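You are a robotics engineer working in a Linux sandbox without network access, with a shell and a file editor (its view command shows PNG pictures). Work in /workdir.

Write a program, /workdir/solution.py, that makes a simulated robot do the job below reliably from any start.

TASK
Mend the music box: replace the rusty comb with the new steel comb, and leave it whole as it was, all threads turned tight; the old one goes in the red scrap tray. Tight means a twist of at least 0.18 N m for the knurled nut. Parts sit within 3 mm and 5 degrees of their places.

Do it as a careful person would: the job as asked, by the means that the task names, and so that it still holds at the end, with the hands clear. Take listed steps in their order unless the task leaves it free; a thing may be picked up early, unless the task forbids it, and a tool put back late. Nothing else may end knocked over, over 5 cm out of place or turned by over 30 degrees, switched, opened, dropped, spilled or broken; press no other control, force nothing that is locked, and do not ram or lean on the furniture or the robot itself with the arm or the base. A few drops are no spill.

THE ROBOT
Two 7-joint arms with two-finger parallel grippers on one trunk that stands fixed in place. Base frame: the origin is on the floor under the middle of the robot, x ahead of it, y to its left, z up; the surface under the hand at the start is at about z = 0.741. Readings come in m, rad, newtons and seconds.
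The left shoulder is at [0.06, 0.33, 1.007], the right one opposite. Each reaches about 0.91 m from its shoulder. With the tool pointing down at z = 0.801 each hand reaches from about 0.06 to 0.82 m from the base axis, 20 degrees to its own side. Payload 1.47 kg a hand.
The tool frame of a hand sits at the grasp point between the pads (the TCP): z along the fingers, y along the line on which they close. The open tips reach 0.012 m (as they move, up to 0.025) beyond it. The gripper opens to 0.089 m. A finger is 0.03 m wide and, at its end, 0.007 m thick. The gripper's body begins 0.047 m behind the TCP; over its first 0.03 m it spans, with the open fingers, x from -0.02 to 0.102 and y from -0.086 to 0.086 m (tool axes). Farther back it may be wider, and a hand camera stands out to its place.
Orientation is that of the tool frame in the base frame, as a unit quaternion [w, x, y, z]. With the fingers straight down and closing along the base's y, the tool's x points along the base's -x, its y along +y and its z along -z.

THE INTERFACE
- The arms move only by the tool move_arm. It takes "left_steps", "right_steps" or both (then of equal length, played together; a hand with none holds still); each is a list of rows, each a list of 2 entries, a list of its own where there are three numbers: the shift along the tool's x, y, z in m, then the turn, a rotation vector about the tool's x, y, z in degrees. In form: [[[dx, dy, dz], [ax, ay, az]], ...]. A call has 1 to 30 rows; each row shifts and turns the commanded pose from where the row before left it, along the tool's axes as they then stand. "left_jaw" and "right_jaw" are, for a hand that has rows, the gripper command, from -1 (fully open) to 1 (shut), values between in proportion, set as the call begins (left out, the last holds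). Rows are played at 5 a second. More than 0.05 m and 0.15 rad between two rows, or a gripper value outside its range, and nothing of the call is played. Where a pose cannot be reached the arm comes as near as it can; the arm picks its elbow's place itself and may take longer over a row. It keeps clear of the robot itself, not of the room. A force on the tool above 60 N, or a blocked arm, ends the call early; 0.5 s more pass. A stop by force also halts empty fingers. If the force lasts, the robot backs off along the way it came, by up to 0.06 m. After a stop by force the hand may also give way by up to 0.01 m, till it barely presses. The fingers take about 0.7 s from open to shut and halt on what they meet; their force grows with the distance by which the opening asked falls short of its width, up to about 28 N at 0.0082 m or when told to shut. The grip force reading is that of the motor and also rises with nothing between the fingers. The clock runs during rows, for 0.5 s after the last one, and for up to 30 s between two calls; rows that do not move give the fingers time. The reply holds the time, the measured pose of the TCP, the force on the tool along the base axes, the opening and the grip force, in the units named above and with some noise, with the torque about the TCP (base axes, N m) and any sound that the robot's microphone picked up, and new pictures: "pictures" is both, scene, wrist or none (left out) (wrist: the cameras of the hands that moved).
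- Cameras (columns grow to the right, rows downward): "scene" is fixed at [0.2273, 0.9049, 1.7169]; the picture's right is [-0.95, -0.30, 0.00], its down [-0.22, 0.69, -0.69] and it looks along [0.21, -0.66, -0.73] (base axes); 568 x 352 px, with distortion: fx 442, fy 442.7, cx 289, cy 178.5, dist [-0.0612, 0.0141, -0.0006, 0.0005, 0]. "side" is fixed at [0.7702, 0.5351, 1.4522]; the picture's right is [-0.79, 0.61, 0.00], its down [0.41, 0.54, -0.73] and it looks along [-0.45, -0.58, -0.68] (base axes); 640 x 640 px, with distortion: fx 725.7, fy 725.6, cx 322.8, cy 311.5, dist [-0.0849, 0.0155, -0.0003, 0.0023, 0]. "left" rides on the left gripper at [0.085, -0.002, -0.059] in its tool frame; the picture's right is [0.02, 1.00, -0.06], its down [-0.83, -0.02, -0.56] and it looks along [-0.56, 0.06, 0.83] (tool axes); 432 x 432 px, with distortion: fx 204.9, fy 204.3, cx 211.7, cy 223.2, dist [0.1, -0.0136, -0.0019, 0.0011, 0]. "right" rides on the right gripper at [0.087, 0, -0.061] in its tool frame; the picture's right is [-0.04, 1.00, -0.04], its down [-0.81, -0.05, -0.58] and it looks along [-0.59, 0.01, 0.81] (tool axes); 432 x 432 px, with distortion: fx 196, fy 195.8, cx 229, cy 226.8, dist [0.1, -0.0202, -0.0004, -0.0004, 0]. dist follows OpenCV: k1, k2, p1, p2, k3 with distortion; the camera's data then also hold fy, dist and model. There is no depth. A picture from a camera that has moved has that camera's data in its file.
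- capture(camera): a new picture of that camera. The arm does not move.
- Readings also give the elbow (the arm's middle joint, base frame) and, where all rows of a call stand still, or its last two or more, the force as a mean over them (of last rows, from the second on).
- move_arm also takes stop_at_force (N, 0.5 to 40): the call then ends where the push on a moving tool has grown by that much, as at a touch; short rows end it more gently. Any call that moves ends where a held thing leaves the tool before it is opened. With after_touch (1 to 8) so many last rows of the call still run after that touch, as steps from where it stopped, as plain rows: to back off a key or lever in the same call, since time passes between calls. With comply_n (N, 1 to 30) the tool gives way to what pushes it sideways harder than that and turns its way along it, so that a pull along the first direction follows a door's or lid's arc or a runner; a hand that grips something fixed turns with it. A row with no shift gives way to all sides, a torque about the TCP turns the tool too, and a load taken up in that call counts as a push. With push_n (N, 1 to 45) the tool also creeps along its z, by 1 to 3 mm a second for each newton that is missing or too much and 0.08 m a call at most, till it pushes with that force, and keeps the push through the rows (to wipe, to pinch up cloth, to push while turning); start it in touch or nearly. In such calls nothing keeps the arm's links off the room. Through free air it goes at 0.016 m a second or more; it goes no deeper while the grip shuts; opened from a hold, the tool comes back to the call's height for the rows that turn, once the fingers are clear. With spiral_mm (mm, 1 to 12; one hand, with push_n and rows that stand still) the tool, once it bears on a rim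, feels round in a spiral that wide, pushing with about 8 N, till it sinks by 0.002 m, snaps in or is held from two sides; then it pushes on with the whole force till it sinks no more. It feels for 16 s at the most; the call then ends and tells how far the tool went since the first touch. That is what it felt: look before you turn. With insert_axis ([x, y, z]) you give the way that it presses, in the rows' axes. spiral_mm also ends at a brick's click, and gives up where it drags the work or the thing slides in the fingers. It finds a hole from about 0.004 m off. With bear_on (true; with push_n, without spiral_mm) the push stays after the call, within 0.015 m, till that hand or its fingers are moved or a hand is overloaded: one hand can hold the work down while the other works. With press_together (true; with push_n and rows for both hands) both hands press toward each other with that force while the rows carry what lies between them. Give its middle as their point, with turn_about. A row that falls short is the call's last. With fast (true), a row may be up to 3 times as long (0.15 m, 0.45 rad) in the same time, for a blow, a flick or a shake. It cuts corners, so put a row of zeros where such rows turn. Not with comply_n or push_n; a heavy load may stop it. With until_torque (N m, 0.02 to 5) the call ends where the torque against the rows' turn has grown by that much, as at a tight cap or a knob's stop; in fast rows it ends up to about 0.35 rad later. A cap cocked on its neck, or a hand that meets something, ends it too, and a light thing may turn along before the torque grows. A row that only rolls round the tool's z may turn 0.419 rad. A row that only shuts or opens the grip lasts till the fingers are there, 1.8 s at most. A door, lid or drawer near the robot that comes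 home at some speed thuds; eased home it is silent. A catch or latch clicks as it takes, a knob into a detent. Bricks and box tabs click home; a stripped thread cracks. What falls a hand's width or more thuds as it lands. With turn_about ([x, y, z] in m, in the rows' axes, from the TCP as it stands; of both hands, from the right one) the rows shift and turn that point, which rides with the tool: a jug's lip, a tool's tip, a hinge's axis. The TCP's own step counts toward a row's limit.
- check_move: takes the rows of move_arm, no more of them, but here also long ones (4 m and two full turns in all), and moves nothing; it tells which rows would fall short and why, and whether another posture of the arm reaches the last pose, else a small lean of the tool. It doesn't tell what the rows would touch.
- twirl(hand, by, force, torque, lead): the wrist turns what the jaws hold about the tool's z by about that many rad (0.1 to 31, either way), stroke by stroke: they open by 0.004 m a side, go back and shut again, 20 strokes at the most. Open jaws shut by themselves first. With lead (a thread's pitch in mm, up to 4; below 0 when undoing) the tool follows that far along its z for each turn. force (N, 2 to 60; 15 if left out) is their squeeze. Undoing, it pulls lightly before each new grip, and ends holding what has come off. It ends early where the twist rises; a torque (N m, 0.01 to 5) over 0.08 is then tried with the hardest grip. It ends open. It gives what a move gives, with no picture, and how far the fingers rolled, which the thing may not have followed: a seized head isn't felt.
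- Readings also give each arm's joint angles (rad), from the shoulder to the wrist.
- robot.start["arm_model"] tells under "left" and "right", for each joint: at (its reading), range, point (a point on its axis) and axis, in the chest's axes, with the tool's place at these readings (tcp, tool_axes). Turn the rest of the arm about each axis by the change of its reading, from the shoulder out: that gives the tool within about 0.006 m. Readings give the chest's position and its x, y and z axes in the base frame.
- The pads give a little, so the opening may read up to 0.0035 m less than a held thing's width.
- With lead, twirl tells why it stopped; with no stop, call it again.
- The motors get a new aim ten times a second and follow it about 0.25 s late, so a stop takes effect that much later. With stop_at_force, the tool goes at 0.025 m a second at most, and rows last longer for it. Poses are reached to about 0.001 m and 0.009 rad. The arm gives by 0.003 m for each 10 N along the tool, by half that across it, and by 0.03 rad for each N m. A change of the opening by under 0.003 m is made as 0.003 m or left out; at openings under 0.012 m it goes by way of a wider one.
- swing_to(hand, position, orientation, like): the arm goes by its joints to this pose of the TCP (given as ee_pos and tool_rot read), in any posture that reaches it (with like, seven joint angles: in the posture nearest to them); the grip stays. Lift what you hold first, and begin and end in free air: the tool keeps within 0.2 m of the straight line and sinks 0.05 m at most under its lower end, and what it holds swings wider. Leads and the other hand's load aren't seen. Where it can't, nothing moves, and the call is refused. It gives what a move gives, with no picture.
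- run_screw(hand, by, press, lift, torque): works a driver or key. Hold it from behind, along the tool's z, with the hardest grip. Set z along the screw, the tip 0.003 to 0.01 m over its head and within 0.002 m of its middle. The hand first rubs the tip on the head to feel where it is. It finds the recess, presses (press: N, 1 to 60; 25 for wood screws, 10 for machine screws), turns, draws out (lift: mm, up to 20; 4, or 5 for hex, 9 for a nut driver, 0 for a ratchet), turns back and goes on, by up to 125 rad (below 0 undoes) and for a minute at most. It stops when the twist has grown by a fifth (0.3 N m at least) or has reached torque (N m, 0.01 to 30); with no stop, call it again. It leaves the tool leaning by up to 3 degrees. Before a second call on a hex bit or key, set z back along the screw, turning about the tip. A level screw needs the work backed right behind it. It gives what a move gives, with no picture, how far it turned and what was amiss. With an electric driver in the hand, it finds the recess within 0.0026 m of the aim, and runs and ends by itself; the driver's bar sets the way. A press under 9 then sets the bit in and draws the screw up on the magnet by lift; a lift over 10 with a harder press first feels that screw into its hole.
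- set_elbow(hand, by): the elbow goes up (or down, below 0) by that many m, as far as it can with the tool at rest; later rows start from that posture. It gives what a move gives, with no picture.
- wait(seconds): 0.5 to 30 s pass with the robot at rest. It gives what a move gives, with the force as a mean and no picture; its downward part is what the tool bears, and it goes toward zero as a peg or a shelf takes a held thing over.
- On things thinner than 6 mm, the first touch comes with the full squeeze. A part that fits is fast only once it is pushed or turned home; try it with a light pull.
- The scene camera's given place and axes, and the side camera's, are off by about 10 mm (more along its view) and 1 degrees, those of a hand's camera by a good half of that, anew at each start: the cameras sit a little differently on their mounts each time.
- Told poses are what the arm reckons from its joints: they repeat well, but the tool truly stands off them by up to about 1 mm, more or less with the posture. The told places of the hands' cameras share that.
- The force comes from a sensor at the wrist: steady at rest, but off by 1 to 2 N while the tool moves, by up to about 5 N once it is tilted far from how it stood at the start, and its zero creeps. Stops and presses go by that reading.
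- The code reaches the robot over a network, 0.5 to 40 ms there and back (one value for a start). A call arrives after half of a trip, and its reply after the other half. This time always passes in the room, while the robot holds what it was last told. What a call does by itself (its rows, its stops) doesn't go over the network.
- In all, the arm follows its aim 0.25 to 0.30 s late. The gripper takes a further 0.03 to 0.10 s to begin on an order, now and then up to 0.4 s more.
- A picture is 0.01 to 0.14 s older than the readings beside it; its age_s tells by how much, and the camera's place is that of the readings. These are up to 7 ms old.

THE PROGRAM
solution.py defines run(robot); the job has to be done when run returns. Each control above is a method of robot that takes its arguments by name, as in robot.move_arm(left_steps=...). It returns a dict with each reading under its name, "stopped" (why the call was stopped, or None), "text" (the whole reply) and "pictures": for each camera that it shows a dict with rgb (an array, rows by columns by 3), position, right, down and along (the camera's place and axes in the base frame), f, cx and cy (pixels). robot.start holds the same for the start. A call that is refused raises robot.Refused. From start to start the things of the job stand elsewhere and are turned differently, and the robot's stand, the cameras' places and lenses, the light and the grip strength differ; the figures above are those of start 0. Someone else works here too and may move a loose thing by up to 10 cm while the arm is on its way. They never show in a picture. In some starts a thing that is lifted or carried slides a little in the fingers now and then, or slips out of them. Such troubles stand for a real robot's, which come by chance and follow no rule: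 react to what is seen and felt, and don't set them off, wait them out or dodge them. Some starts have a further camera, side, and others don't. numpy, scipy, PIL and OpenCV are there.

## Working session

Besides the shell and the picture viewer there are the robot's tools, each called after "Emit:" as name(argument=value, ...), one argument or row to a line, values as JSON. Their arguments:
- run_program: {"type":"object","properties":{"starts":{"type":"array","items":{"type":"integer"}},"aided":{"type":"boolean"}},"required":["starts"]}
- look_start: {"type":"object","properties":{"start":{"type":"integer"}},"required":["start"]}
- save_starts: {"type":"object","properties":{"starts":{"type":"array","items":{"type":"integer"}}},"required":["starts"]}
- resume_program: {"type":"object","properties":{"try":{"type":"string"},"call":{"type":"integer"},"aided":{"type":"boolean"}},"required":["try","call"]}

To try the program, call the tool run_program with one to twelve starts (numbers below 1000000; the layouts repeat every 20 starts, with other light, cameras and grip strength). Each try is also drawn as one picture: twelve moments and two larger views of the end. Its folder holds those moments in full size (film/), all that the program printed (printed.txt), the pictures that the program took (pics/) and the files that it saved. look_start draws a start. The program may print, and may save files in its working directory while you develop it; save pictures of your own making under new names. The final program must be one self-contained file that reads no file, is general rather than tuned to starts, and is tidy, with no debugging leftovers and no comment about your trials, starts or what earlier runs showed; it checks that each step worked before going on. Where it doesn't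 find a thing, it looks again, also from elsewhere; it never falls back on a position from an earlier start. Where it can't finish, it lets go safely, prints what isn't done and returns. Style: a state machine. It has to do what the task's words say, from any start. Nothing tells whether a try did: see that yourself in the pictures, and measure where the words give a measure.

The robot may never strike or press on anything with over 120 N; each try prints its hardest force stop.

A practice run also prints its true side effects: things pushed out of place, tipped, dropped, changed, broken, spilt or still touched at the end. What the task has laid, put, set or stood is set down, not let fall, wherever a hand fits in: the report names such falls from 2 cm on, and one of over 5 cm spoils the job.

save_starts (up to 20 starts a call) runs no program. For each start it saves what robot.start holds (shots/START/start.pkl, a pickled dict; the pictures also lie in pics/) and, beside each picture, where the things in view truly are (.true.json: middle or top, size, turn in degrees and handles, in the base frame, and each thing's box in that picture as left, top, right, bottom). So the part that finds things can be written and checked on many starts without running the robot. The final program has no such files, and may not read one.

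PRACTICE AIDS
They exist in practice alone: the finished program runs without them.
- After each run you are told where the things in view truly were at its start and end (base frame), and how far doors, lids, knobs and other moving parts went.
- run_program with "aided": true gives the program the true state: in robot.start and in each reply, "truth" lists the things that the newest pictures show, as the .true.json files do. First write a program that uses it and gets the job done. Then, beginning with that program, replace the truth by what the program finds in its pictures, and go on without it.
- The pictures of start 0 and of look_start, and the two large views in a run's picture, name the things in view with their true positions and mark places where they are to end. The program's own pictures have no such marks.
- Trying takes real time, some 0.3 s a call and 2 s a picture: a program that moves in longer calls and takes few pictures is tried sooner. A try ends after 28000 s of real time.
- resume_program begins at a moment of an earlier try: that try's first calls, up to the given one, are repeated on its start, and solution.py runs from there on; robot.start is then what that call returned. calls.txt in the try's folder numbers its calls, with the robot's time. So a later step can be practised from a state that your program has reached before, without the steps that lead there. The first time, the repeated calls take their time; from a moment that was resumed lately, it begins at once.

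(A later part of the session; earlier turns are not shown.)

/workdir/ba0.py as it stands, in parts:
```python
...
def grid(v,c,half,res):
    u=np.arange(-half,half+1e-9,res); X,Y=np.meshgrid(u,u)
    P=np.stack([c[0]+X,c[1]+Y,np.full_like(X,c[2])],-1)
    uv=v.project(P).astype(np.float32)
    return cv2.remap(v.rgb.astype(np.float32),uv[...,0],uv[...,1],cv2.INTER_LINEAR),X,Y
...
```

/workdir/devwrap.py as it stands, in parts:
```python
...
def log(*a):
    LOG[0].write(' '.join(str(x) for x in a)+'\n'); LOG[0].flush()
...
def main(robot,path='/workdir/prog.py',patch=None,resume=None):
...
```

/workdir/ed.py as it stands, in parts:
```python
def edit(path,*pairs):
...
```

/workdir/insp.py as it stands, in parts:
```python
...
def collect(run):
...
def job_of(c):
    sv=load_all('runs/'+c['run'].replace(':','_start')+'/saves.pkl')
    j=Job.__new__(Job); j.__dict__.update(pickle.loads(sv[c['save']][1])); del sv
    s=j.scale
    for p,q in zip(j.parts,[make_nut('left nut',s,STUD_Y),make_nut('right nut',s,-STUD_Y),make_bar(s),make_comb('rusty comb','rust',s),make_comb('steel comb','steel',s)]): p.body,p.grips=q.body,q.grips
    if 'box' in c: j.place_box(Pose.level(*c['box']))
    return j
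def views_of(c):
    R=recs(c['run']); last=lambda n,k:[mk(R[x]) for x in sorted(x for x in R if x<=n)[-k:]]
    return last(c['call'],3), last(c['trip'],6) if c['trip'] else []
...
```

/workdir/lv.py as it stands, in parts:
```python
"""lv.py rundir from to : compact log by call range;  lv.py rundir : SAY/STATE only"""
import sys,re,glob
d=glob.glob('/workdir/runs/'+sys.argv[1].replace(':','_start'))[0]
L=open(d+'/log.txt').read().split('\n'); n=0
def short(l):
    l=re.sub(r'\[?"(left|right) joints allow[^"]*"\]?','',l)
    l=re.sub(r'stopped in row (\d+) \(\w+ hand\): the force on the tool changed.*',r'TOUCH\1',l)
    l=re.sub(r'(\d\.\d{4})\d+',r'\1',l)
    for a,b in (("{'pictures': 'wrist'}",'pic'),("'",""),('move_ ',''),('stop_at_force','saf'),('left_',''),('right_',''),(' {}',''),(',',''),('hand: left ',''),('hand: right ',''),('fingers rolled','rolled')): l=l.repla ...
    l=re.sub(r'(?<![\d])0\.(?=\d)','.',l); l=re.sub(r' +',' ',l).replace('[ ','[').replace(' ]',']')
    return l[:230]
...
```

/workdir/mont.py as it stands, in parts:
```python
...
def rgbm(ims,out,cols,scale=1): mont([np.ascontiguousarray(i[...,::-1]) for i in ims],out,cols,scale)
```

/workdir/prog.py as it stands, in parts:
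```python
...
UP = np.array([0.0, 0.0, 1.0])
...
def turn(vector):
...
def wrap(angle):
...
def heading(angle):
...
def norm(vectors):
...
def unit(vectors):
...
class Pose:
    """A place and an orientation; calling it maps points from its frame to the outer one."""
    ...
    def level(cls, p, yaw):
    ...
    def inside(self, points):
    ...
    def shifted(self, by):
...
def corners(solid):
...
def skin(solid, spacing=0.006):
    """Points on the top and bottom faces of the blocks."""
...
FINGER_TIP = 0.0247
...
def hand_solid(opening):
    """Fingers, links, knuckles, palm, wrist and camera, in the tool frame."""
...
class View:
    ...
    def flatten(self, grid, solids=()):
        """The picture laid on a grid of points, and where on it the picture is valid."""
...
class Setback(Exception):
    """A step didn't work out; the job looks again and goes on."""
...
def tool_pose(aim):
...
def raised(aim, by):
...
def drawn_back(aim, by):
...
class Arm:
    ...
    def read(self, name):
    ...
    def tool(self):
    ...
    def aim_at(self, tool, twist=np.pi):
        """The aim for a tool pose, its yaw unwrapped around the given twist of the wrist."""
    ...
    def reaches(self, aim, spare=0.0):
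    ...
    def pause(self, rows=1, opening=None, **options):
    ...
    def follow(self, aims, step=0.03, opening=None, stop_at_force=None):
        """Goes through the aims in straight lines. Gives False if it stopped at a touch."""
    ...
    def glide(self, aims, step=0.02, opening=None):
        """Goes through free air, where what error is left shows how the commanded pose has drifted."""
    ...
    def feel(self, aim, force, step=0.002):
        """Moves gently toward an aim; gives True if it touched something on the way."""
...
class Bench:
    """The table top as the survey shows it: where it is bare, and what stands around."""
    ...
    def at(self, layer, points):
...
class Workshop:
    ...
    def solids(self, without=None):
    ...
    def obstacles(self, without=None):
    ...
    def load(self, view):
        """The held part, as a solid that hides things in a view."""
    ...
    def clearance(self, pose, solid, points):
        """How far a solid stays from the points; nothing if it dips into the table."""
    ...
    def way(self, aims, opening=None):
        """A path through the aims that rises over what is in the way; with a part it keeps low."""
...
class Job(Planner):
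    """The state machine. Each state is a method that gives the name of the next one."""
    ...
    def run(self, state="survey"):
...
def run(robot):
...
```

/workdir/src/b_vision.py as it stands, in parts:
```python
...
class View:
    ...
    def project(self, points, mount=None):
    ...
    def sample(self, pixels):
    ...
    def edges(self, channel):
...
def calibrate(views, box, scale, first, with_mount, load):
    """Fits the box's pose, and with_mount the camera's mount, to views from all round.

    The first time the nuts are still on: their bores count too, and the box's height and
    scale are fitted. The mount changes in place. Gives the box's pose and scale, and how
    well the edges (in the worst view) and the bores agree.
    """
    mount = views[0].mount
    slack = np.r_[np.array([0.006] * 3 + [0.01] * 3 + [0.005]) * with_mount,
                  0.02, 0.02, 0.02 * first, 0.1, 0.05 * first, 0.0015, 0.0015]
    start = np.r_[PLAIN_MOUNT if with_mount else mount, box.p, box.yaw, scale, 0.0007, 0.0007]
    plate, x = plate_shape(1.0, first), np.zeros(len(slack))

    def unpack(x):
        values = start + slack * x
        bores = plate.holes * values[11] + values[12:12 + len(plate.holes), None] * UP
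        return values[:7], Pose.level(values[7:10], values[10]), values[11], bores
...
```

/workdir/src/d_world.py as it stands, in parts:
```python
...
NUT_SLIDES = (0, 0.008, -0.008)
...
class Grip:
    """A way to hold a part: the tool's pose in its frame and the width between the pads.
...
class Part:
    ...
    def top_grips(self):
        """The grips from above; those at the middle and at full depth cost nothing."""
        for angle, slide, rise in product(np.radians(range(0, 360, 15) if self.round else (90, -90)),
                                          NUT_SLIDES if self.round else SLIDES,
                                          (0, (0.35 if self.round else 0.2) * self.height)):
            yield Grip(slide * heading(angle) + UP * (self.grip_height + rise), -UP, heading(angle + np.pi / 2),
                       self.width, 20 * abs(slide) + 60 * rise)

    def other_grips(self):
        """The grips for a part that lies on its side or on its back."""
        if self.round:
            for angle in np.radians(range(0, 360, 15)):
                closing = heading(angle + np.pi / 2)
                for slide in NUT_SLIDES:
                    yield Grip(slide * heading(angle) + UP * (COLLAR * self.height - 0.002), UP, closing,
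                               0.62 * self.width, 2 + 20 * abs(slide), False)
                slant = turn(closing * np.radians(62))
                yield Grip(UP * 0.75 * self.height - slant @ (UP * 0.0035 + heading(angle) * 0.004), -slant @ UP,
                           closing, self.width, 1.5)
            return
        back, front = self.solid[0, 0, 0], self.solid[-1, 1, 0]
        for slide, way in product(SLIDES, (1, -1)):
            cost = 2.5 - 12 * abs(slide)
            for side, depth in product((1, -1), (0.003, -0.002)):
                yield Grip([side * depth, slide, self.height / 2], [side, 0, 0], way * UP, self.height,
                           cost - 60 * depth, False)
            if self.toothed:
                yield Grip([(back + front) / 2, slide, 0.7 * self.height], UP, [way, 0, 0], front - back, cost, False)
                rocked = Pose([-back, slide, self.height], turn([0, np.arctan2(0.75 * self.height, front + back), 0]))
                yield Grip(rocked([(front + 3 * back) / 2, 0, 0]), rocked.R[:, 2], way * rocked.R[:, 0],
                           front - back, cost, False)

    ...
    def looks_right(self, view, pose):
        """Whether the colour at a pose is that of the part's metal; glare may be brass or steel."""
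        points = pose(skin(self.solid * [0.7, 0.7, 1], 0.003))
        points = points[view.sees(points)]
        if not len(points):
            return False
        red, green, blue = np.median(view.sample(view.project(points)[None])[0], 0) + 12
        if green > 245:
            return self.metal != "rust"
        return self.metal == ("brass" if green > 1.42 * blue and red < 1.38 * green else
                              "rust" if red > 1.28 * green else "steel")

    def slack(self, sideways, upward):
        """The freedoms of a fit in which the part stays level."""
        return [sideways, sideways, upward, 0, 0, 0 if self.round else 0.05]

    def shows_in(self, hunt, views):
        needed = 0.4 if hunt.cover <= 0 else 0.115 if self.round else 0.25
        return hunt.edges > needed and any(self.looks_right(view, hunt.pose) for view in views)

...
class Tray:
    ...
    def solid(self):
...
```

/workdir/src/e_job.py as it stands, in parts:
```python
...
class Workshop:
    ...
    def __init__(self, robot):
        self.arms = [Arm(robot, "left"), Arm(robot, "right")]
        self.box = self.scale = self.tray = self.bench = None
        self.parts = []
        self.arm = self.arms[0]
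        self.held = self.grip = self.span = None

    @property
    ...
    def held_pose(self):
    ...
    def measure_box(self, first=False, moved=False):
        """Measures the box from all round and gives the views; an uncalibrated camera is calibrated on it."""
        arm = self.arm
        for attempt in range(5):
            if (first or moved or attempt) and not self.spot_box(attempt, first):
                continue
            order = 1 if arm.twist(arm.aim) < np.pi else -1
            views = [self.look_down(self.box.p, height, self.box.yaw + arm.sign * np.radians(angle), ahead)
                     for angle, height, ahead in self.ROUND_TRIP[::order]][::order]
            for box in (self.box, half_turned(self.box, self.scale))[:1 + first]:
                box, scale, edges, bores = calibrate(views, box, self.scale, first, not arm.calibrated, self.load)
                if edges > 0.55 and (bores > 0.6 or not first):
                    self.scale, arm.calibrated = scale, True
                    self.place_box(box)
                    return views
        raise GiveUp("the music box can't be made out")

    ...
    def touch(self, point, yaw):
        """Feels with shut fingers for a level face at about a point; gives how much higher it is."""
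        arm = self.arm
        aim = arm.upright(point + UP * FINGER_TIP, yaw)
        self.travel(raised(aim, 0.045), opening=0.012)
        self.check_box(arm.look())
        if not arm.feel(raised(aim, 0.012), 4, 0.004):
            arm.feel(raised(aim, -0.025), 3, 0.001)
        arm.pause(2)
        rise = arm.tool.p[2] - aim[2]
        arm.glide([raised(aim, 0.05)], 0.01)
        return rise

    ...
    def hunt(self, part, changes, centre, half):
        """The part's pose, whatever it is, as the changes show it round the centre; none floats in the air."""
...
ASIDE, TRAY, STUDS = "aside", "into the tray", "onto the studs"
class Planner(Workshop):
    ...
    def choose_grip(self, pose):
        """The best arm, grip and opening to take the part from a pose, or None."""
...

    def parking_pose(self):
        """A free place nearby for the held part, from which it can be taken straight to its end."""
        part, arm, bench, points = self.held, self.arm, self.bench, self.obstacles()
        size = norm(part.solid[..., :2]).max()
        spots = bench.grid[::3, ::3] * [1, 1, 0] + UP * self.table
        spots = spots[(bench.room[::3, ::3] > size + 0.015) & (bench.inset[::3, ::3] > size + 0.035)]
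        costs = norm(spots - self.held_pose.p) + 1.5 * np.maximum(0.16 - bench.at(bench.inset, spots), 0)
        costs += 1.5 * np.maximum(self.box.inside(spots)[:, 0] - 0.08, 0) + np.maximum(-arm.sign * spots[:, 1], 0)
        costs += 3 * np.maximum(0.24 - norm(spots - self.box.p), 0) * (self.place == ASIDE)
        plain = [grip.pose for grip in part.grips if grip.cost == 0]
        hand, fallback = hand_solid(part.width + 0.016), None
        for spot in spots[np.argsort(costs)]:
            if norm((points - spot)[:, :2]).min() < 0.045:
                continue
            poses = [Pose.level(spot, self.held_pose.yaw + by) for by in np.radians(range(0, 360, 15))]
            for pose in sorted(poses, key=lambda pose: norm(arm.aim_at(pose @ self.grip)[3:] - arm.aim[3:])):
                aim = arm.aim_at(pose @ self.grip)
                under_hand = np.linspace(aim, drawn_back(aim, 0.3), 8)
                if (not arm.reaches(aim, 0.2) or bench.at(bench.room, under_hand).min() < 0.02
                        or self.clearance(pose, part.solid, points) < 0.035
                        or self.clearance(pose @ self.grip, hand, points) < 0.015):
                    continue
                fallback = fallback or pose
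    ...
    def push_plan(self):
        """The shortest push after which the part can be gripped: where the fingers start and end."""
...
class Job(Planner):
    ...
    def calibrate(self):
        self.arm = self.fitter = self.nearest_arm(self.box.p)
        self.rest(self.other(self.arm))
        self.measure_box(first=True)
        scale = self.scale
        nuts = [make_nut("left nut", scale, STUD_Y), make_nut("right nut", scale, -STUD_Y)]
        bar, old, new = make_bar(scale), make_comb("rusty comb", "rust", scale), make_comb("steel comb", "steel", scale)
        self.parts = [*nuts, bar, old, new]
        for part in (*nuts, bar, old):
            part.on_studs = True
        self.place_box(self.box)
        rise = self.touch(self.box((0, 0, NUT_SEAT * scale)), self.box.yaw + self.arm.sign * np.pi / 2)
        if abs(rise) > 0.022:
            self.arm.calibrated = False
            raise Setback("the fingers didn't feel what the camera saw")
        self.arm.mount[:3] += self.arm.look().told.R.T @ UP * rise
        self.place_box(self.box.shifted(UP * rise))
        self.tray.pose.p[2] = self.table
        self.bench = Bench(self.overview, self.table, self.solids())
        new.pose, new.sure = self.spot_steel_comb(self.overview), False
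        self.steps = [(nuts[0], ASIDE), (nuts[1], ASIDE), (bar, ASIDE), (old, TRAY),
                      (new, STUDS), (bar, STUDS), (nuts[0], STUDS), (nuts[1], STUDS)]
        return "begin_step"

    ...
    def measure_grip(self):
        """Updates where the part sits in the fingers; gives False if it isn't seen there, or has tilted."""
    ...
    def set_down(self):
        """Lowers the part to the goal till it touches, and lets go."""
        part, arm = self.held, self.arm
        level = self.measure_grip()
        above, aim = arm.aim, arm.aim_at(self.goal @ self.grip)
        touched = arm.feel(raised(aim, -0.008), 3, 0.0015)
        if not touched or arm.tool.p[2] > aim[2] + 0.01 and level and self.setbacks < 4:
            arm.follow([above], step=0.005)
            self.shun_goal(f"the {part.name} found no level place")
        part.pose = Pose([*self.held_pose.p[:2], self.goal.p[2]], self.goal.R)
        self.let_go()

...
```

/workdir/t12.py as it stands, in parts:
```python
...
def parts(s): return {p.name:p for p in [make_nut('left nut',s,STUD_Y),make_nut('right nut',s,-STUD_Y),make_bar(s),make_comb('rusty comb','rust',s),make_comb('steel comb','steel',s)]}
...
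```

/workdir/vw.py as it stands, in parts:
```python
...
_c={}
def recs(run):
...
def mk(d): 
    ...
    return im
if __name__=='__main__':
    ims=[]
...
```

View /workdir/v/a.png

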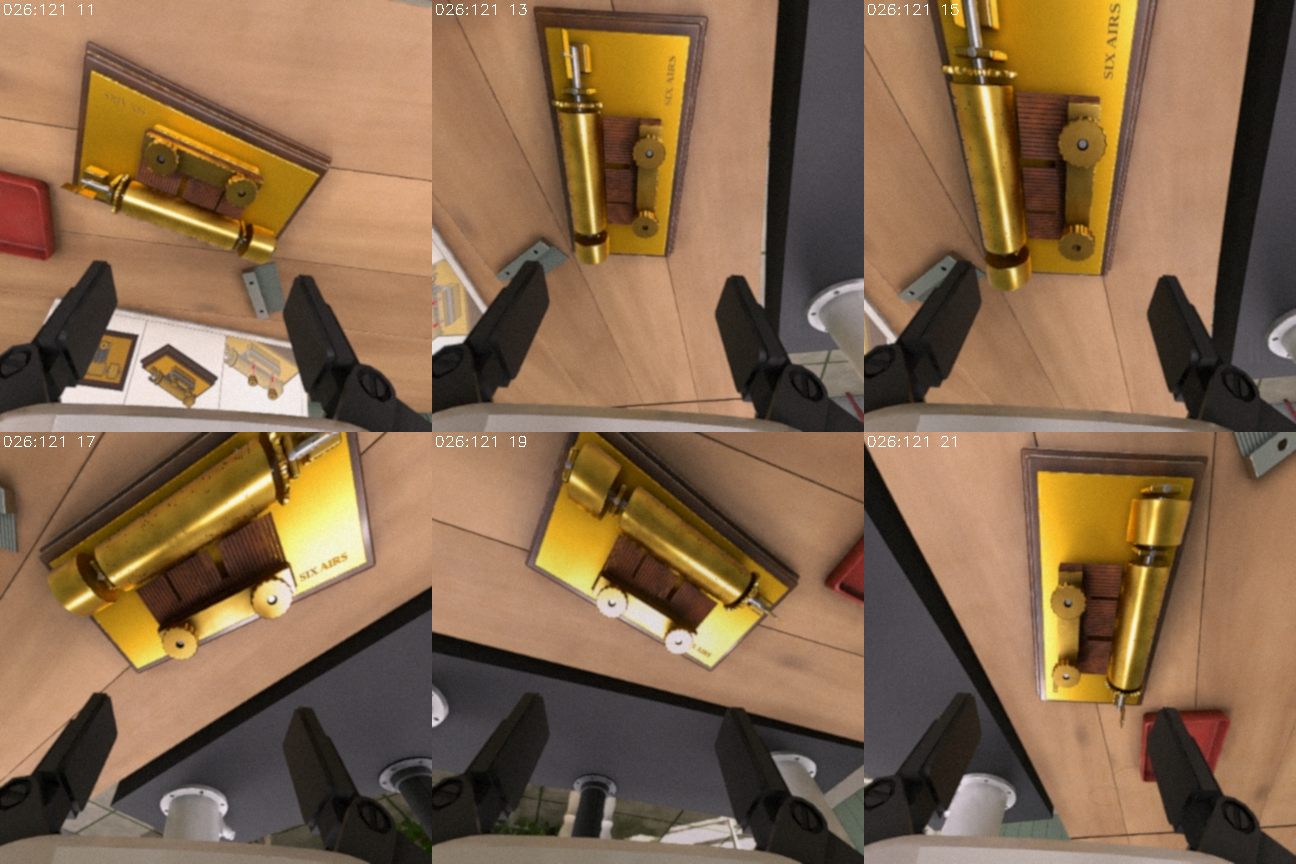

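```bash
cd /workdir && python3 - <<'E'
import glob,re,numpy as np
M={}
for d in sorted(glob.glob('runs/01[6-9]_*')+glob.glob('runs/02[356]_*')):
    try: L=open(d+'/log.txt').read()
    except: continue
    if 'NOTE rise' not in L: continue
    a=L.split('NOTE rise',1)[1]
    for m in re.findall(r'calib .* e 0\.[6-9]\d h \S+ \[([^\]]*)\]',a):
        M.setdefault(d.split('start')[1],{})[m]=np.array(m.split(),float)
A=np.array([v for k in M for v in list(M[k].values())[:2]])*1e3
print(len(A),A.mean(0).round(1),A.std(0).round(1),np.abs(A).max(0).round(1))
E
python3 lv.py 026:124 176 194 | cut -c1-190;  python3 lv.py 026:124 217 236 | cut -c1-190
```

```text
73 [ 0.4  1.1 -1.1  0.8  1.7  0.2  5.5] [3.6 3.7 7.  5.5 6.2 5.8 2.2] [ 8.7 10.1 25.2 17.4 19.  11.4 10.5]
 #176 569.7 l n1 pic p [.2776 -.0092 .845] F [.43 .13 -.02] w .0884 j [.1 -0. .9 -2.1] 
NOTE hunt6 [-132 21 11] t57 c.05 e.20 off 1 t53
STATE found call 176 t 569.7 [([.247 -.017 .749] .0 53) ([.388 .008 .821] -57.0 0)] grip [0. 0. 29.2]
STATE locate call 176 t 569.7 [([.247 -.017 .749] .0 53) ([.388 .008 .821] -57.0 0)] grip [0. 0. 29.2]
 #177 578.3 l n18 {jaw: .0752} p [.2521 -.0184 .8173] F [.3 .0 -.3] w .0405 j [.2 0. .9 -.8] 
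STATE grasp call 177 t 578.3 [([.247 -.017 .749] .0 53) ([.388 .008 .821] -57.0 0)] grip [0. 0. 29.2]
 #178 579.1 l n1 p [.2521 -.0184 .8173] F [.4 -.2 -.2] w .0405 j [.2 0. .9 -.8] 
 #179 582.0 l n12 {saf: 5} p [.2485 -.0221 .772] F [.3 .1 -.2] w .0405 j [.2 .2 .8 -.5] 
 #180 583.8 l n4 {jaw: 1.0} p [.2488 -.0221 .771] F [.13 -.02 -.27] w .0268 j [.2 .2 .8 -.5] 
STATE lift call 180 t 583.8 [([.247 -.017 .749] .0 53) ([.388 .008 .821] -57.0 0)] grip [-16.8 0. 26.]
 #181 585.7 l n7 {saf: 12} p [.2485 -.0218 .7914] F [.2 .0 -.5] w .0268 j [.1 .1 .9 -.6] 
STATE carry call 181 t 585.7 [([.247 -.017 .769] .0 53) ([.388 .008 .821] -57.0 0)] grip [-16.8 0. 26.]
 #182 595.8 l n30 p [.4794 -.1415 .7979] F [.6 -.1 -.2] w .0268 j [.8 .6 .2 2.5] 
 #183 599.8 l n17 p [.6079 -.2299 .7774] F [.5 .1 -.3] w .0268 j [.8 1. .1 2.2] 
STATE set_aside call 183 t 599.8 [([.622 -.236 .76] 76.0 4) ([.388 .008 .821] -57.0 0)] grip [-16.8 0. 26.]
 #184 600.5 l n1 pic p [.608 -.2298 .7769] F [.58 .15 -.18] w .0268 j [.8 1. .1 2.2] 
 fit [184] n28 h1 [.623 -.2356 .742] yaw -20.8 tilt .4 d [-.6 .3 -8.8] e .51 h 1.00
 fit [184] n28 h1 [.6235 -.2358 .7396] yaw -20.8 tilt .4 d [-.1 .1 -2.5] e .50 h 1.00
 #185 603.0 l n9 {saf: 3} p [.609 -.2293 .7647] F [.4 .0 .1] w .0268 j [.8 1.1 .1 2.3] 
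 #186 604.1 l n3 p [.6076 -.2293 .7766] F [.4 .0 .3] w .0268 j [.8 1. .1 2.2] 
SAY set_aside: the left nut found no level place
STATE recover call 186 t 604.1 [([.621 -.236 .759] 76.0 4) ([.388 .008 .821] -57.0 0)] grip [-16.7 -.1 37.3]
 #187 605.3 r n3 {jaw: -1.0} p [.3008 -.4196 1.0358] F [-.1 .21 .58] w .0889 j [-0. -.8 -.2 -2.4] 
 #188 606.2 l n2 p [.6078 -.2293 .7766] F [.45 .07 .19] w .0268 j [.8 1. .1 2.2] 
STATE carry call 188 t 606.2 [([.621 -.236 .759] 76.0 4) ([.388 .008 .821] -57.0 0)] grip [-16.7 -.1 37.3]
 #189 607.4 l n1 p [.6074 -.2291 .7849] F [.4 -.2 -.4] w .0268 j [.8 1. .1 2.2] 
 #190 609.4 l n7 p [.5478 -.2186 .7888] F [.7 -.1 -.7] w .0268 j [.9 .9 .2 2.2] 
STATE set_aside call 190 t 609.4 [([.563 -.221 .772] 91.0 4) ([.388 .008 .821] -57.0 0)] grip [-16.7 -.1 37.3]
 #191 610.1 l n1 pic p [.5483 -.2185 .7888] F [.72 -.01 -.65] w .0268 j [.9 .9 .2 2.2] 
 fit [191] n28 h1 [.5648 -.2201 .7537] yaw -6.0 tilt .2 d [-.3 .1 2.1] e .50 h 1.00
 fit [191] n28 h1 [.5649 -.2201 .753] yaw -6.0 tilt .2 d [-.1 0. -.7] e .49 h 1.00
 #192 614.1 l n17 {saf: 3} p [.5486 -.2181 .7636] F [.8 .2 -.3] w .0268 j [.9 1. .2 2.3] 
 #193 615.7 l n5 p [.5477 -.2185 .7883] F [.5 .4 -.4] w .0268 j [.9 .9 .2 2.2] 
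SAY set_aside: the left nut found no level place
STATE recover call 193 t 615.7 [([.562 -.221 .771] 91.0 4) ([.388 .008 .821] -57.0 0)] grip [-16.6 -.1 35.9]
 #194 616.9 r n3 {jaw: -1.0} p [.3008 -.4196 1.0358] F [-.14 .22 .63] w .0889 j [-0. -.8 -.2 -2.4] 
 #217 662.9 l n5 p [.5515 -.363 .7862] F [.6 .3 -.2] w .0264 j [1. 1.4 .2 1.8] 
SAY set_aside: the left nut found no level place
STATE recover call 217 t 662.9 [([.565 -.369 .769] 77.0 3) ([.388 .008 .821] -57.0 0)] grip [-16.1 .1 34.3]
 #218 664.0 r n3 {jaw: -1.0} p [.3008 -.4196 1.0358] F [-.37 .24 .66] w .0889 j [-0. -.8 -.2 -2.4] 
 #219 665.0 l n2 p [.551 -.3631 .7865] F [.74 .34 -.2] w .0264 j [1. 1.4 .2 1.8] 
STATE carry call 219 t 665.0 [([.565 -.369 .769] 77.0 4) ([.388 .008 .821] -57.0 0)] grip [-16.1 .1 34.3]
 #220 667.7 l n8 p [.531 -.4024 .7864] F [.4 .2 .3] w .0264 j [1. 1.6 .4 1.4] [left hand out of reach approached as far as the arm can: row 6 (row 6: the arm is stretched; short by .011 m an
 #221 668.6 l n2 p [.5311 -.4023 .7864] F [.45 .23 .35] w .0264 j [1. 1.6 .4 1.4] 
SAY carry: the arm fell short of its aim
STATE recover call 221 t 668.6 [([.544 -.411 .769] 66.0 3) ([.388 .008 .821] -57.0 0)] grip [-16.1 .1 34.3]
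 #222 669.8 r n3 {jaw: -1.0} p [.3008 -.4196 1.0358] F [-.34 .28 .71] w .0889 j [-0. -.8 -.2 -2.4] 
 #223 670.7 l n2 p [.531 -.4023 .7863] F [.44 .24 .33] w .0264 j [1. 1.6 .4 1.4] 
STATE carry call 223 t 670.7 [([.544 -.411 .769] 66.0 3) ([.388 .008 .821] -57.0 0)] grip [-16.1 .1 34.3]
 #224 672.0 l n2 p [.5214 -.4061 .7861] F [.8 .0 .3] w .0264 j [1. 1.5 .3 1.6] 
STATE set_aside call 224 t 672.0 [([.534 -.415 .769] 66.0 4) ([.388 .008 .821] -57.0 0)] grip [-16.1 .1 34.3]
 #225 672.7 l n1 pic p [.5216 -.4061 .7862] F [.66 .23 -.03] w .0264 j [1. 1.5 .3 1.5] 
 fit [225] n28 h1 [.5351 -.4145 .7533] yaw -31.6 tilt .1 d [-.1 .2 1.4] e .57 h 1.00
 fit [225] n28 h1 [.5352 -.4146 .7531] yaw -31.6 tilt .1 d [-0. .1 -.3] e .56 h 1.00
 #226 677.0 l n17 {saf: 3} p [.5205 -.4029 .7633] F [.4 -.1 .2] w .0264 j [1. 1.6 .5 1.5] 
 #227 678.5 l n5 p [.5206 -.4024 .7878] F [.6 .0 .0] w .0264 j [.9 1.5 .4 1.6] 
SAY set_aside: the left nut found no level place
STATE recover call 227 t 678.5 [([.533 -.411 .771] 65.0 4) ([.388 .008 .821] -57.0 0)] grip [-16. 0. 33.1]
 #228 679.7 r n3 {jaw: -1.0} p [.3008 -.4196 1.0358] F [-.42 .19 .62] w .0889 j [-0. -.8 -.2 -2.4] 
 #229 680.6 l n2 p [.5206 -.4025 .788] F [.62 -.04 -.03] w .0264 j [.9 1.5 .4 1.6] 
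STATE carry call 229 t 680.6 [([.533 -.411 .771] 65.0 4) ([.388 .008 .821] -57.0 0)] grip [-16. 0. 33.1]
 #230 687.5 l n27 p [.4892 -.406 .7997] F [-.6 -.2 -.3] w .0264 j [.5 1.8 1.5 -.8] stopped in row 27 (left hand): the arm was blocked (forearm on something outside); the commanded pose is no
SAY carry: stopped in row 27 (left hand): the arm was blocked (forearm on something outside); the commanded pose is now the measured one
STATE give_up call 230 t 687.5 [([.489 -.422 .783] 7.0 4) ([.388 .008 .821] -57.0 0)] grip [-16. 0. 33.1]
SAY Not done: left nut aside right nut aside clamp bar aside rusty comb into the tray steel comb onto the studs clamp bar onto the studs left nut onto the studs right nut onto the studs
 #231 688.9 l n13 p [.4892 -.4058 .8008] F [-.2 -.8 .1] w .0264 j [.8 1.7 1.3 -.7] [left hand out of reach approached as far as the arm can: row 4 (row 4: the arm is stretched; short by .0 m
 #232 689.9 l n2 p [.4896 -.4054 .8007] F [.28 -.12 .33] w .0264 j [.8 1.6 1.3 -.7] [hardest press of base trunk or arm so far: 69 N stops so far: 1]
SAY give_up: the arm fell short of its aim
STATE give_up call 232 t 689.9 [([.489 -.416 .78] 7.0 13) ([.388 .008 .821] -57.0 0)] grip [-16. 0. 33.1]
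SAY Not done: left nut aside right nut aside clamp bar aside rusty comb into the tray steel comb onto the studs clamp bar onto the studs left nut onto the studs right nut onto the studs
 #233 690.6 l n10 p [.4888 -.4051 .801] F [.4 -.2 .2] w .0264 j [.8 1.6 1.3 -.7] [left hand out of reach approached as far as the arm can: row 1 (row 1: the arm is stretched; short by .0 m a
 #234 691.6 l n2 p [.4892 -.405 .8014] F [.48 -.24 .2] w .0264 j [.8 1.6 1.3 -.7] [hardest press of base trunk or arm so far: 69 N stops so far: 1]
SAY give_up: the arm fell short of its aim
STATE give_up call 234 t 691.6 [([.489 -.415 .781] 7.0 14) ([.388 .008 .821] -57.0 0)] grip [-16. 0. 33.1]
SAY Not done: left nut aside right nut aside clamp bar aside rusty comb into the tray steel comb onto the studs clamp bar onto the studs left nut onto the studs right nut onto the studs
 #235 692.3 l n10 p [.4891 -.405 .8013] F [.5 -.1 .2] w .0264 j [.8 1.6 1.3 -.7] [left hand out of reach approached as far as the arm can: row 1 (row 1: the arm is stretched; short by .0 m a
 #236 693.3 l n2 p [.4891 -.405 .8013] F [.49 -.21 .23] w .0264 j [.8 1.6 1.3 -.7] [hardest press of base trunk or arm so far: 69 N stops so far: 1]
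SAY give_up: the arm fell short of its aim
```

```bash
cd /workdir && cat > t27.py <<'E'
from insp import *
import vw
def one(run):
    R=recs(run); f=open('runs/'+run.replace(':','_start')+'/saves.pkl','rb'); sv=pickle.load(f)
    j=Job.__new__(Job); j.__dict__.update(pickle.loads(list(sv.values())[0][1]))
    V=[mk(R[c]) for c in sorted(R) if R[c]['state']=='survey'][-2:]
    b=Bench(V,j.table,j.solids(j.parts[-1]))
    fl=[v.flatten(b.grid) for v in V]; im=np.where((fl[0][1]&((b.grid[...,1]>0)|~fl[1][1]))[...,None],fl[0][0],fl[1][0]).astype(np.uint8)
    ok=(b.room>.03)&(b.inset>.05)
    for m,c in((b.beyond,(255,0,0)),(ok,(0,255,0))):
        e=cv2.morphologyEx(np.uint8(m),cv2.MORPH_GRADIENT,np.ones((2,2),np.uint8))>0; im[e]=c
    im=cv2.resize(im[::-1,::-1],None,fx=1.5,fy=1.5); cv2.putText(im,run,(2,14),0,.5,(255,255,255),1); vw._c.clear(); return im
if __name__=='__main__':
    from multiprocessing import Pool
    with Pool(2) as p: R=p.map(one,[d[5:].replace('_start',':') for d in sorted(glob.glob('runs/%s_*'%sys.argv[1]))],1)
    rgbm(R,'v/a.png',3,1)
E
python3 t27.py 026
```

```text
(no output)
```

View /workdir/v/a.png

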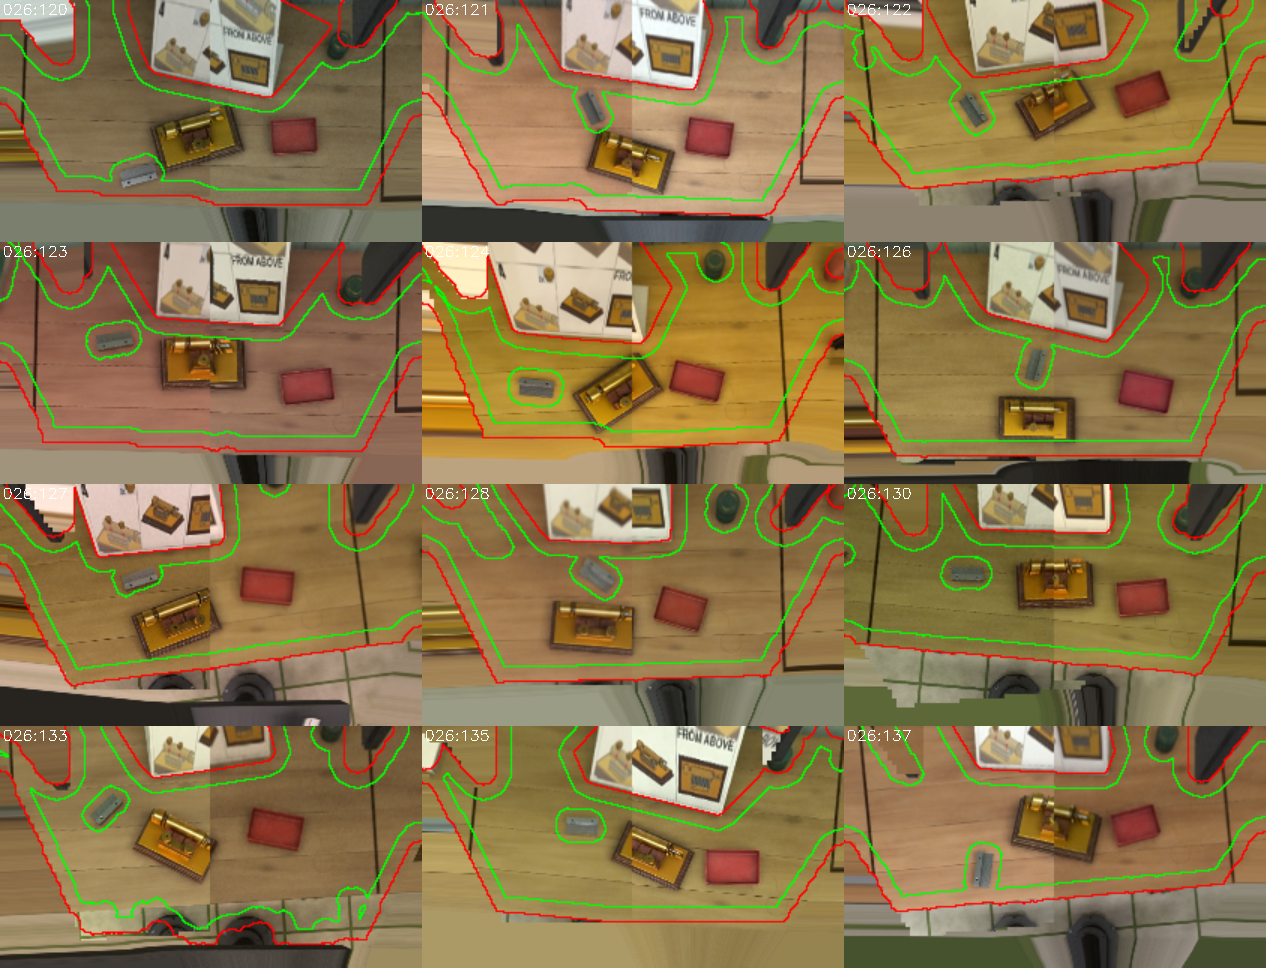

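```bash
cd /workdir && cat > t28.py <<'E'
from insp import *
from collections import Counter
j=job_of(dict(run='026:124',save=181))
part,arm,bench,points=j.held,j.arm,j.bench,j.obstacles()
print(arm.aim, j.grip.p, np.degrees(j.grip.tilt))
hand=hand_solid(part.width+0.016)
for spot in ([.35,.25],[.5,.25],[.35,.42],[.5,.42],[.33,-.15],[.55,-.1]):
    spot=np.r_[spot,j.table]; c=[]
    for by in np.radians(range(0,360,15)):
        pose=Pose.level(spot,by); aim=arm.aim_at(pose@j.grip); under=np.linspace(aim,drawn_back(aim,.3),8)
        c.append('r' if not arm.reaches(aim,.2) else 'u' if bench.at(bench.room,under).min()<.02 else 'p' if j.clearance(pose,part.solid,points)<.035 else 'h' if j.clearance(pose@j.grip,hand,points)<.015 else '+')
    print(spot,''.join(c))
j=job_of(dict(run='026:120',save=88)); part=j.part
print(part.middle,np.degrees(part.pose.tilt),j.box.inside(part.middle),j.box.inside(j.parts[-1].points()).min(0),j.box.inside(j.parts[-1].points()).max(0),j.scale)
E
python3 t28.py; python3 - <<'E'
import sys; sys.path.insert(0,'/workdir')
from vw import *
import vw
ims=[]
for run,n,ks in (('026:120',88,(-2,)),('026:133',75,(-3,-2,-1)),('026:122',281,(-5,)),('026:128',311,(-5,)),('026:135',579,(-5,)),('026:124',91,(-2,))):
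    R=recs(run); C=sorted(x for x in R if x<=n)
    for k in ks:
        im=R[C[k]]['pic']['rgb'].copy(); cv2.putText(im,'%s %d'%(run,C[k]),(2,14),0,.5,(255,255,255),1); ims.append(im)
    vw._c.clear()
rgbm(ims,'v/a.png',4,.8)
E
for s in 122 128 135; do grep -E "calib " runs/026_start$s/log.txt | tail -7 | cut -c1-75; done
```

```text
[ 0.2489 -0.0223  0.7919  1.488  -0.0829  0.0759] [-0.0168  0.      0.026 ] 118.00000000000001
[0.35   0.25   0.7364] rrrrrrrrrrrrrrrrrrrrrrrr
[0.5    0.25   0.7364] rrrrrrrrrrrrrrrrrrrrrrrr
[0.35   0.42   0.7364] rrrrrrrrrrrrrrrrrrrrrrrr
[0.5    0.42   0.7364] rrrrrrrrrrrrrrrrrrrrrrrr
[ 0.33   -0.15    0.7364] urrrrrrrrrrrrrrhhhrrrruu
[ 0.55   -0.1     0.7364] hhhrrrrrrrrrrrrruuuhrrrh
[0.3534 0.1872 0.7488] 0.0 [-0.0091  0.1512  0.0086] [-0.0411  0.1557  0.    ] [0.0173 0.2752 0.0128] 1.068833055405517
      calib [ 0.5212 -0.0187  0.7474] 29.20 s 0.9436 e 0.84 h 0.00 [-0.0009
      calib [ 0.5211 -0.0188  0.7474] 29.19 s 0.9436 e 0.83 h 0.00 [-0.0009
      calib [ 0.5212 -0.0189  0.7474] 29.21 s 0.9436 e 0.49 h 0.00 [-0.0009
      calib [ 0.5212 -0.0189  0.7474] 29.19 s 0.9436 e 0.49 h 0.00 [-0.0009
      calib [ 0.521  -0.019   0.7474] 29.31 s 0.9436 e 0.50 h 0.00 [-0.0009
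      calib [ 0.5211 -0.0189  0.7474] 29.26 s 0.9436 e 0.48 h 0.00 [-0.0009
      calib [ 0.5211 -0.0189  0.7474] 29.28 s 0.9436 e 0.49 h 0.00 [-0.0009
      calib [0.3851 0.138  0.747 ] -4.05 s 1.0627 e 0.78 h 0.00 [ 0.0022 -0
      calib [0.3851 0.1377 0.747 ] -4.06 s 1.0627 e 0.77 h 0.00 [ 0.0022 -0
      calib [0.3853 0.1378 0.747 ] -4.13 s 1.0627 e 0.40 h 0.00 [ 0.0022 -0
      calib [0.3852 0.1378 0.747 ] -4.08 s 1.0627 e 0.38 h 0.00 [ 0.0022 -0
      calib [0.3853 0.1378 0.747 ] -4.10 s 1.0627 e 0.38 h 0.00 [ 0.0022 -0
      calib [0.3853 0.1378 0.747 ] -4.12 s 1.0627 e 0.38 h 0.00 [ 0.0022 -0
      calib [0.3852 0.1378 0.747 ] -4.12 s 1.0627 e 0.40 h 0.00 [ 0.0022 -0
      calib [ 0.4383 -0.0582  0.735 ] -24.33 s 0.9491 e 0.84 h 0.00 [-0.004
      calib [ 0.4383 -0.0582  0.735 ] -24.33 s 0.9491 e 0.83 h 0.00 [-0.004
      calib [ 0.4383 -0.0583  0.735 ] -24.38 s 0.9491 e 0.42 h 0.00 [-0.004
      calib [ 0.4381 -0.0582  0.735 ] -24.37 s 0.9491 e 0.41 h 0.00 [-0.004
      calib [ 0.4382 -0.0582  0.735 ] -24.36 s 0.9491 e 0.41 h 0.00 [-0.004
      calib [ 0.4383 -0.0582  0.735 ] -24.36 s 0.9491 e 0.41 h 0.00 [-0.004
      calib [ 0.4381 -0.0582  0.735 ] -24.38 s 0.9491 e 0.41 h 0.00 [-0.004
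```

View /workdir/v/a.png

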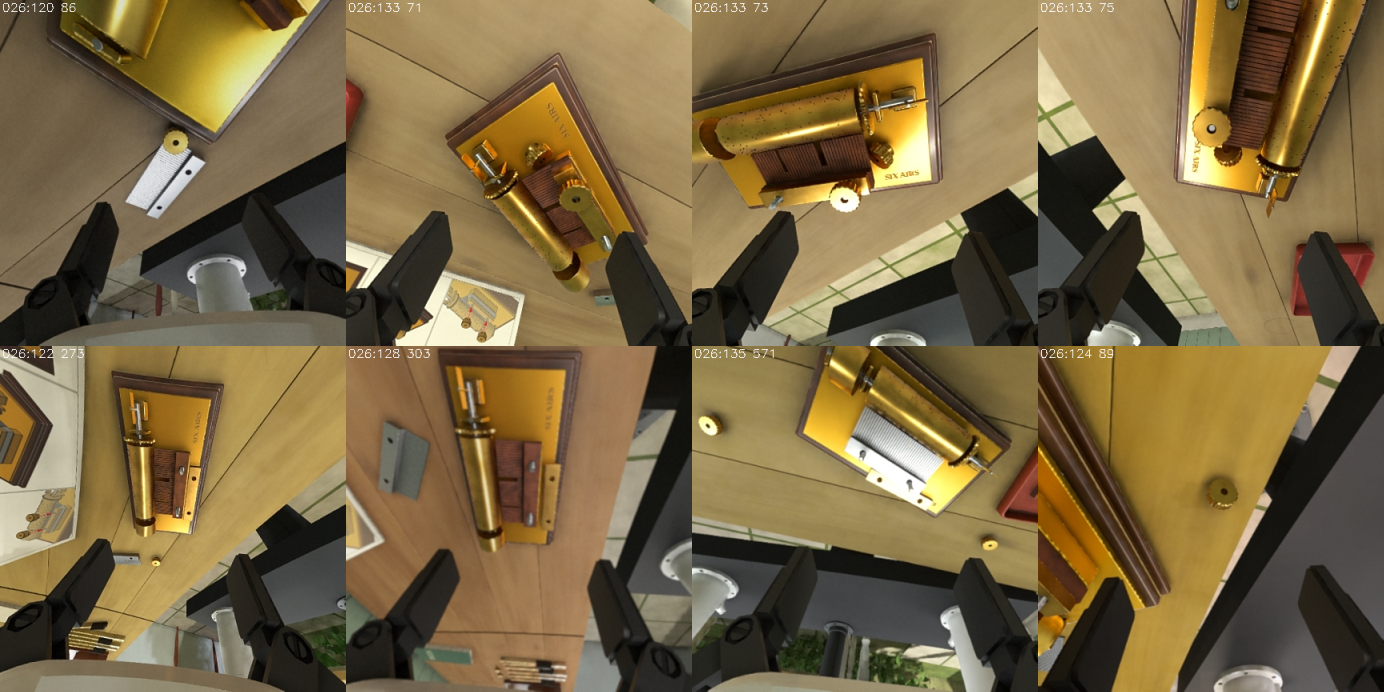

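```bash
cd /workdir && python3 - <<'E'
from ed import edit
edit('b_vision.py',
('np.array([0.006] * 3 + [0.01] * 3 + [0.005]) * with_mount','np.array([0.005, 0.005, 0.01, 0.01, 0.01, 0.01, 0.005]) * with_mount'))
edit('d_world.py',
('''                                          (0, (0.35 if self.round else 0.2) * self.height)):
''','''                                          self.height * np.array((0, 0.35, 0.52) if self.round else (0, 0.2))):
'''),
('''                slant = turn(closing * np.radians(62))
                yield Grip(UP * 0.75 * self.height - slant @ (UP * 0.0035 + heading(angle) * 0.004), -slant @ UP,
                           closing, self.width, 1.5)
''','''                for tilt, slide, way in product((50, 72), NUT_SLIDES, (1, -1)):
                    slant = turn(closing * np.radians(tilt))
                    yield Grip(UP * 0.68 * self.height - slant @ (UP * 0.0045 + heading(angle) * slide), -slant @ UP,
                               way * closing, self.width, 0.03 * tilt + 20 * abs(slide))
'''),
(('''        return self.metal == ("brass" if green''','''    def slack'''),'''        if green > 1.42 * blue and (red < 1.38 * green or self.round):
            return self.metal == "brass"
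        return self.metal == ("rust" if red > 1.28 * green else "steel")

'''),
('''        needed = 0.4 if hunt.cover <= 0 else 0.115 if self.round else 0.25
''','''        needed = np.interp(hunt.cover, [-0.3, 0, 0.3], [0.2, 0.13, 0.1] if self.round else [0.6, 0.39, 0.24])
'''))
edit('e_job.py',
('''        arm = self.arm
        for attempt in range(5):
            if (first or moved''','''        arm, known = self.arm, self.box
        for attempt in range(5):
            if (first or moved'''),
('''                if edges > 0.55 and (bores > 0.6 or not first):
''','''                unmoved = not first and norm(box.p - known.p) < 0.002 and abs(wrap(box.yaw - known.yaw)) < 0.015
                if edges > (0.25 if unmoved else 0.55) and (bores > 0.6 or not first):
'''),
('arm.feel(raised(aim, -0.025), 3, 0.001)','arm.feel(raised(aim, -0.03), 3, 0.001)'),
('if abs(rise) > 0.022:','if abs(rise) > 0.027:'),
(('''    def parking_pose(self):''','''        plain = [grip.pose'''),'''    def parking_spots(self):
        """The bare places for the held part; first those nearby, and surely well within the table's edges."""
        arm, bench, known = self.arm, self.bench, self.obstacles()[::20]
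        size = norm(self.held.solid[..., :2]).max()
        fit = (bench.room > size + 0.015) & (bench.inset > size + 0.035) & (arm.sign * bench.grid[..., 1] > -0.2)
        spots = bench.grid[::3, ::3][fit[::3, ::3]] * [1, 1, 0] + UP * self.table
        front = (known[:, 0] + 0.2 * np.abs(known[:, 1] - spots[:, 1:2])).min(1)
        costs = norm(spots - self.held_pose.p) + np.maximum(-arm.sign * spots[:, 1], 0)
        costs += 1.5 * np.maximum(0.16 - bench.at(bench.inset, spots), 0) + 2 * np.maximum(front - spots[:, 0], 0)
        costs += 1.5 * np.maximum(self.box.inside(spots)[:, 0] - 0.08, 0)
        costs += 3 * np.maximum(0.24 - norm(spots - self.box.p), 0) * (self.place == ASIDE)
        return spots[np.argsort(costs)]

    def parking_pose(self):
        """A free place for the held part, from which it can be taken straight to its end.

        A part that is held aslant keeps some of its tilt, and rights itself when it is let go.
        """
        part, arm, bench, points = self.held, self.arm, self.bench, self.obstacles()
        tilt = Pose(R=turn(unit(np.cross(UP, self.grip.R[:, 2])) * max(np.pi - self.grip.tilt - 0.48, 0)))
        tilt = tilt.shifted(-UP * tilt(corners(part.solid))[..., 2].min())
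'''),
('for spot in spots[np.argsort(costs)]:','for spot in self.parking_spots():'),
('poses = [Pose.level(spot, self.held_pose.yaw + by) for by','poses = [Pose.level(spot, self.held_pose.yaw + by) @ tilt for by'),
('''        touched = arm.feel(raised(aim, -0.008), 3, 0.0015)
        if not touched or arm.tool.p[2] > aim[2] + 0.01 and level and self.setbacks < 4:
''','''        touched = arm.feel(np.r_[aim[:2], self.table + FINGER_TIP - 0.005, aim[3:]], 3, 0.0015)
        if not touched or arm.tool.p[2] > aim[2] + 0.01 and level and self.setbacks < 4:
'''),
('''        level = self.measure_grip()
''','''        level = self.goal.tilt < 0.05 and self.measure_grip()
'''),
('''        part.pose = Pose([*self.held_pose.p[:2], self.goal.p[2]], self.goal.R)
''','''        part.pose = Pose.level([*self.held_pose.p[:2], self.goal(corners(part.solid))[..., 2].min()], self.goal.yaw)
'''))
E
python3 build.py; cat > t29.py <<'E'
from insp import *
import time,vw
def one(a):
    run,save=a
    j=job_of(dict(run=run,save=save)); part=j.part; t=time.time()
    plan=j.choose_grip(part.pose); o='%s %s t%.0f '%(run,part.name,np.degrees(part.pose.tilt))
    if not plan:
        try: o+='push '+str(np.round(j.push_plan(),3))
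        except GiveUp as e: o+=str(e)
    else:
        arm,g,op=plan; aim=arm.aim_at(part.pose@g.pose); o+='%s slant %.0f cost %.2f lean %.0f'%(arm.side,180-np.degrees(g.pose.tilt),g.cost,np.degrees(norm(aim[4:])))
        j.arm,j.held,j.grip=arm,part,g.pose; arm.aim=aim; q=Rotation.from_matrix(tool_pose(aim).R).as_quat()
        arm.reply[arm.side+'_ee_pos']=aim[:3]; arm.reply[arm.side+'_tool_rot']=q[[3,0,1,2]]
        if g.upright:
            p=j.parking_pose(); o+=' from %s park %s tilt %.0f aim %s'%(part.pose.p.round(2),p.p.round(3),np.degrees(p.tilt),arm.aim_at(p@g.pose).round(2))
    print(o,'%.1fs'%(time.time()-t))
for a in (('026:120',88),('026:124',176),('026:122',222),('026:130',856)): one(a)
c=collect('026:133')[0]; j=job_of(c); close,_=views_of(c); part=j.part
pose=j.box@Pose(np.array([16,-67,46])/1e3-part.body.middle)
for v in close:
    pts=pose(skin(part.solid*[.7,.7,1],.003)); print(np.median(v.sample(v.project(pts)[None])[0],0)+12,part.looks_right(v,pose))
E
python3 t29.py
```

```text
026:120 left nut t0 left slant 0 cost 0.69 lean 0 from [0.35 0.19 0.74] park [0.415 0.29  0.74 ] tilt 0 aim [0.41 0.3  0.78 2.27 0.   0.  ] 0.7s
026:124 left nut t57 left slant 50 cost 1.50 lean 8 from [ 0.25 -0.01  0.74] park [0.31  0.275 0.742] tilt 22 aim [ 0.31  0.28  0.77  1.48 -0.48  0.04] 0.0s
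026:122 right nut t49 right slant 50 cost 1.50 lean 5 from [ 0.35 -0.19  0.75] park [ 0.475 -0.31   0.752] tilt 22 aim [ 0.48 -0.31  0.78 -2.82 -0.15  0.46] 0.1s
026:130 right nut t90 left slant 72 cost 2.16 lean 18 from [0.53 0.01 0.82] park [0.505 0.17  0.742] tilt 44 aim [ 0.5   0.17  0.77  4.36  0.45 -0.16] 0.6s
[124.8398  89.4663  24.5469] True
[126.1094  87.1255  25.1392] True
[99.2432 61.2876 19.4512] True
```

```bash
cd /workdir && cat > drop_route.py <<'E'
import sys; sys.path.insert(0,'/workdir')
import devwrap, numpy as np
SEED=0; STEPS=range(8)
def patch(P,job,log):
    rng=np.random.default_rng(SEED+int(abs(job.arms[0].aim[:3].sum())*1e5)); done=set(); orig=P.Job.low_route
    def low_route(self,goal):
        route=orig(self,goal); k=8-len(self.steps)
        if k in done or k not in STEPS: return route
        done.add(k); part,arm=self.part,self.arm
        path=self.way(route); n=int(rng.uniform(0,1)*len(path))+1
        if path[0,2]>arm.aim[2]+0.004: arm.follow(path[:1],step=0.012)
        arm.glide(list(path[:n]),0.012)
        log('NOTE drop',part.name,(self.box.inside(self.held_pose.p)*1e3).round())
        arm.pause(8,opening=part.width+0.006)
        if abs(arm.opening-self.choice.width)<.0046: arm.pause(2,opening=part.width+0.01)
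        raise P.Setback('D')
    P.Job.low_route=low_route
def run(robot): devwrap.main(robot,patch=patch)
E
cp drop_test.py solution.py; awk 'length>120' prog.py
```

```text
(no output)
```

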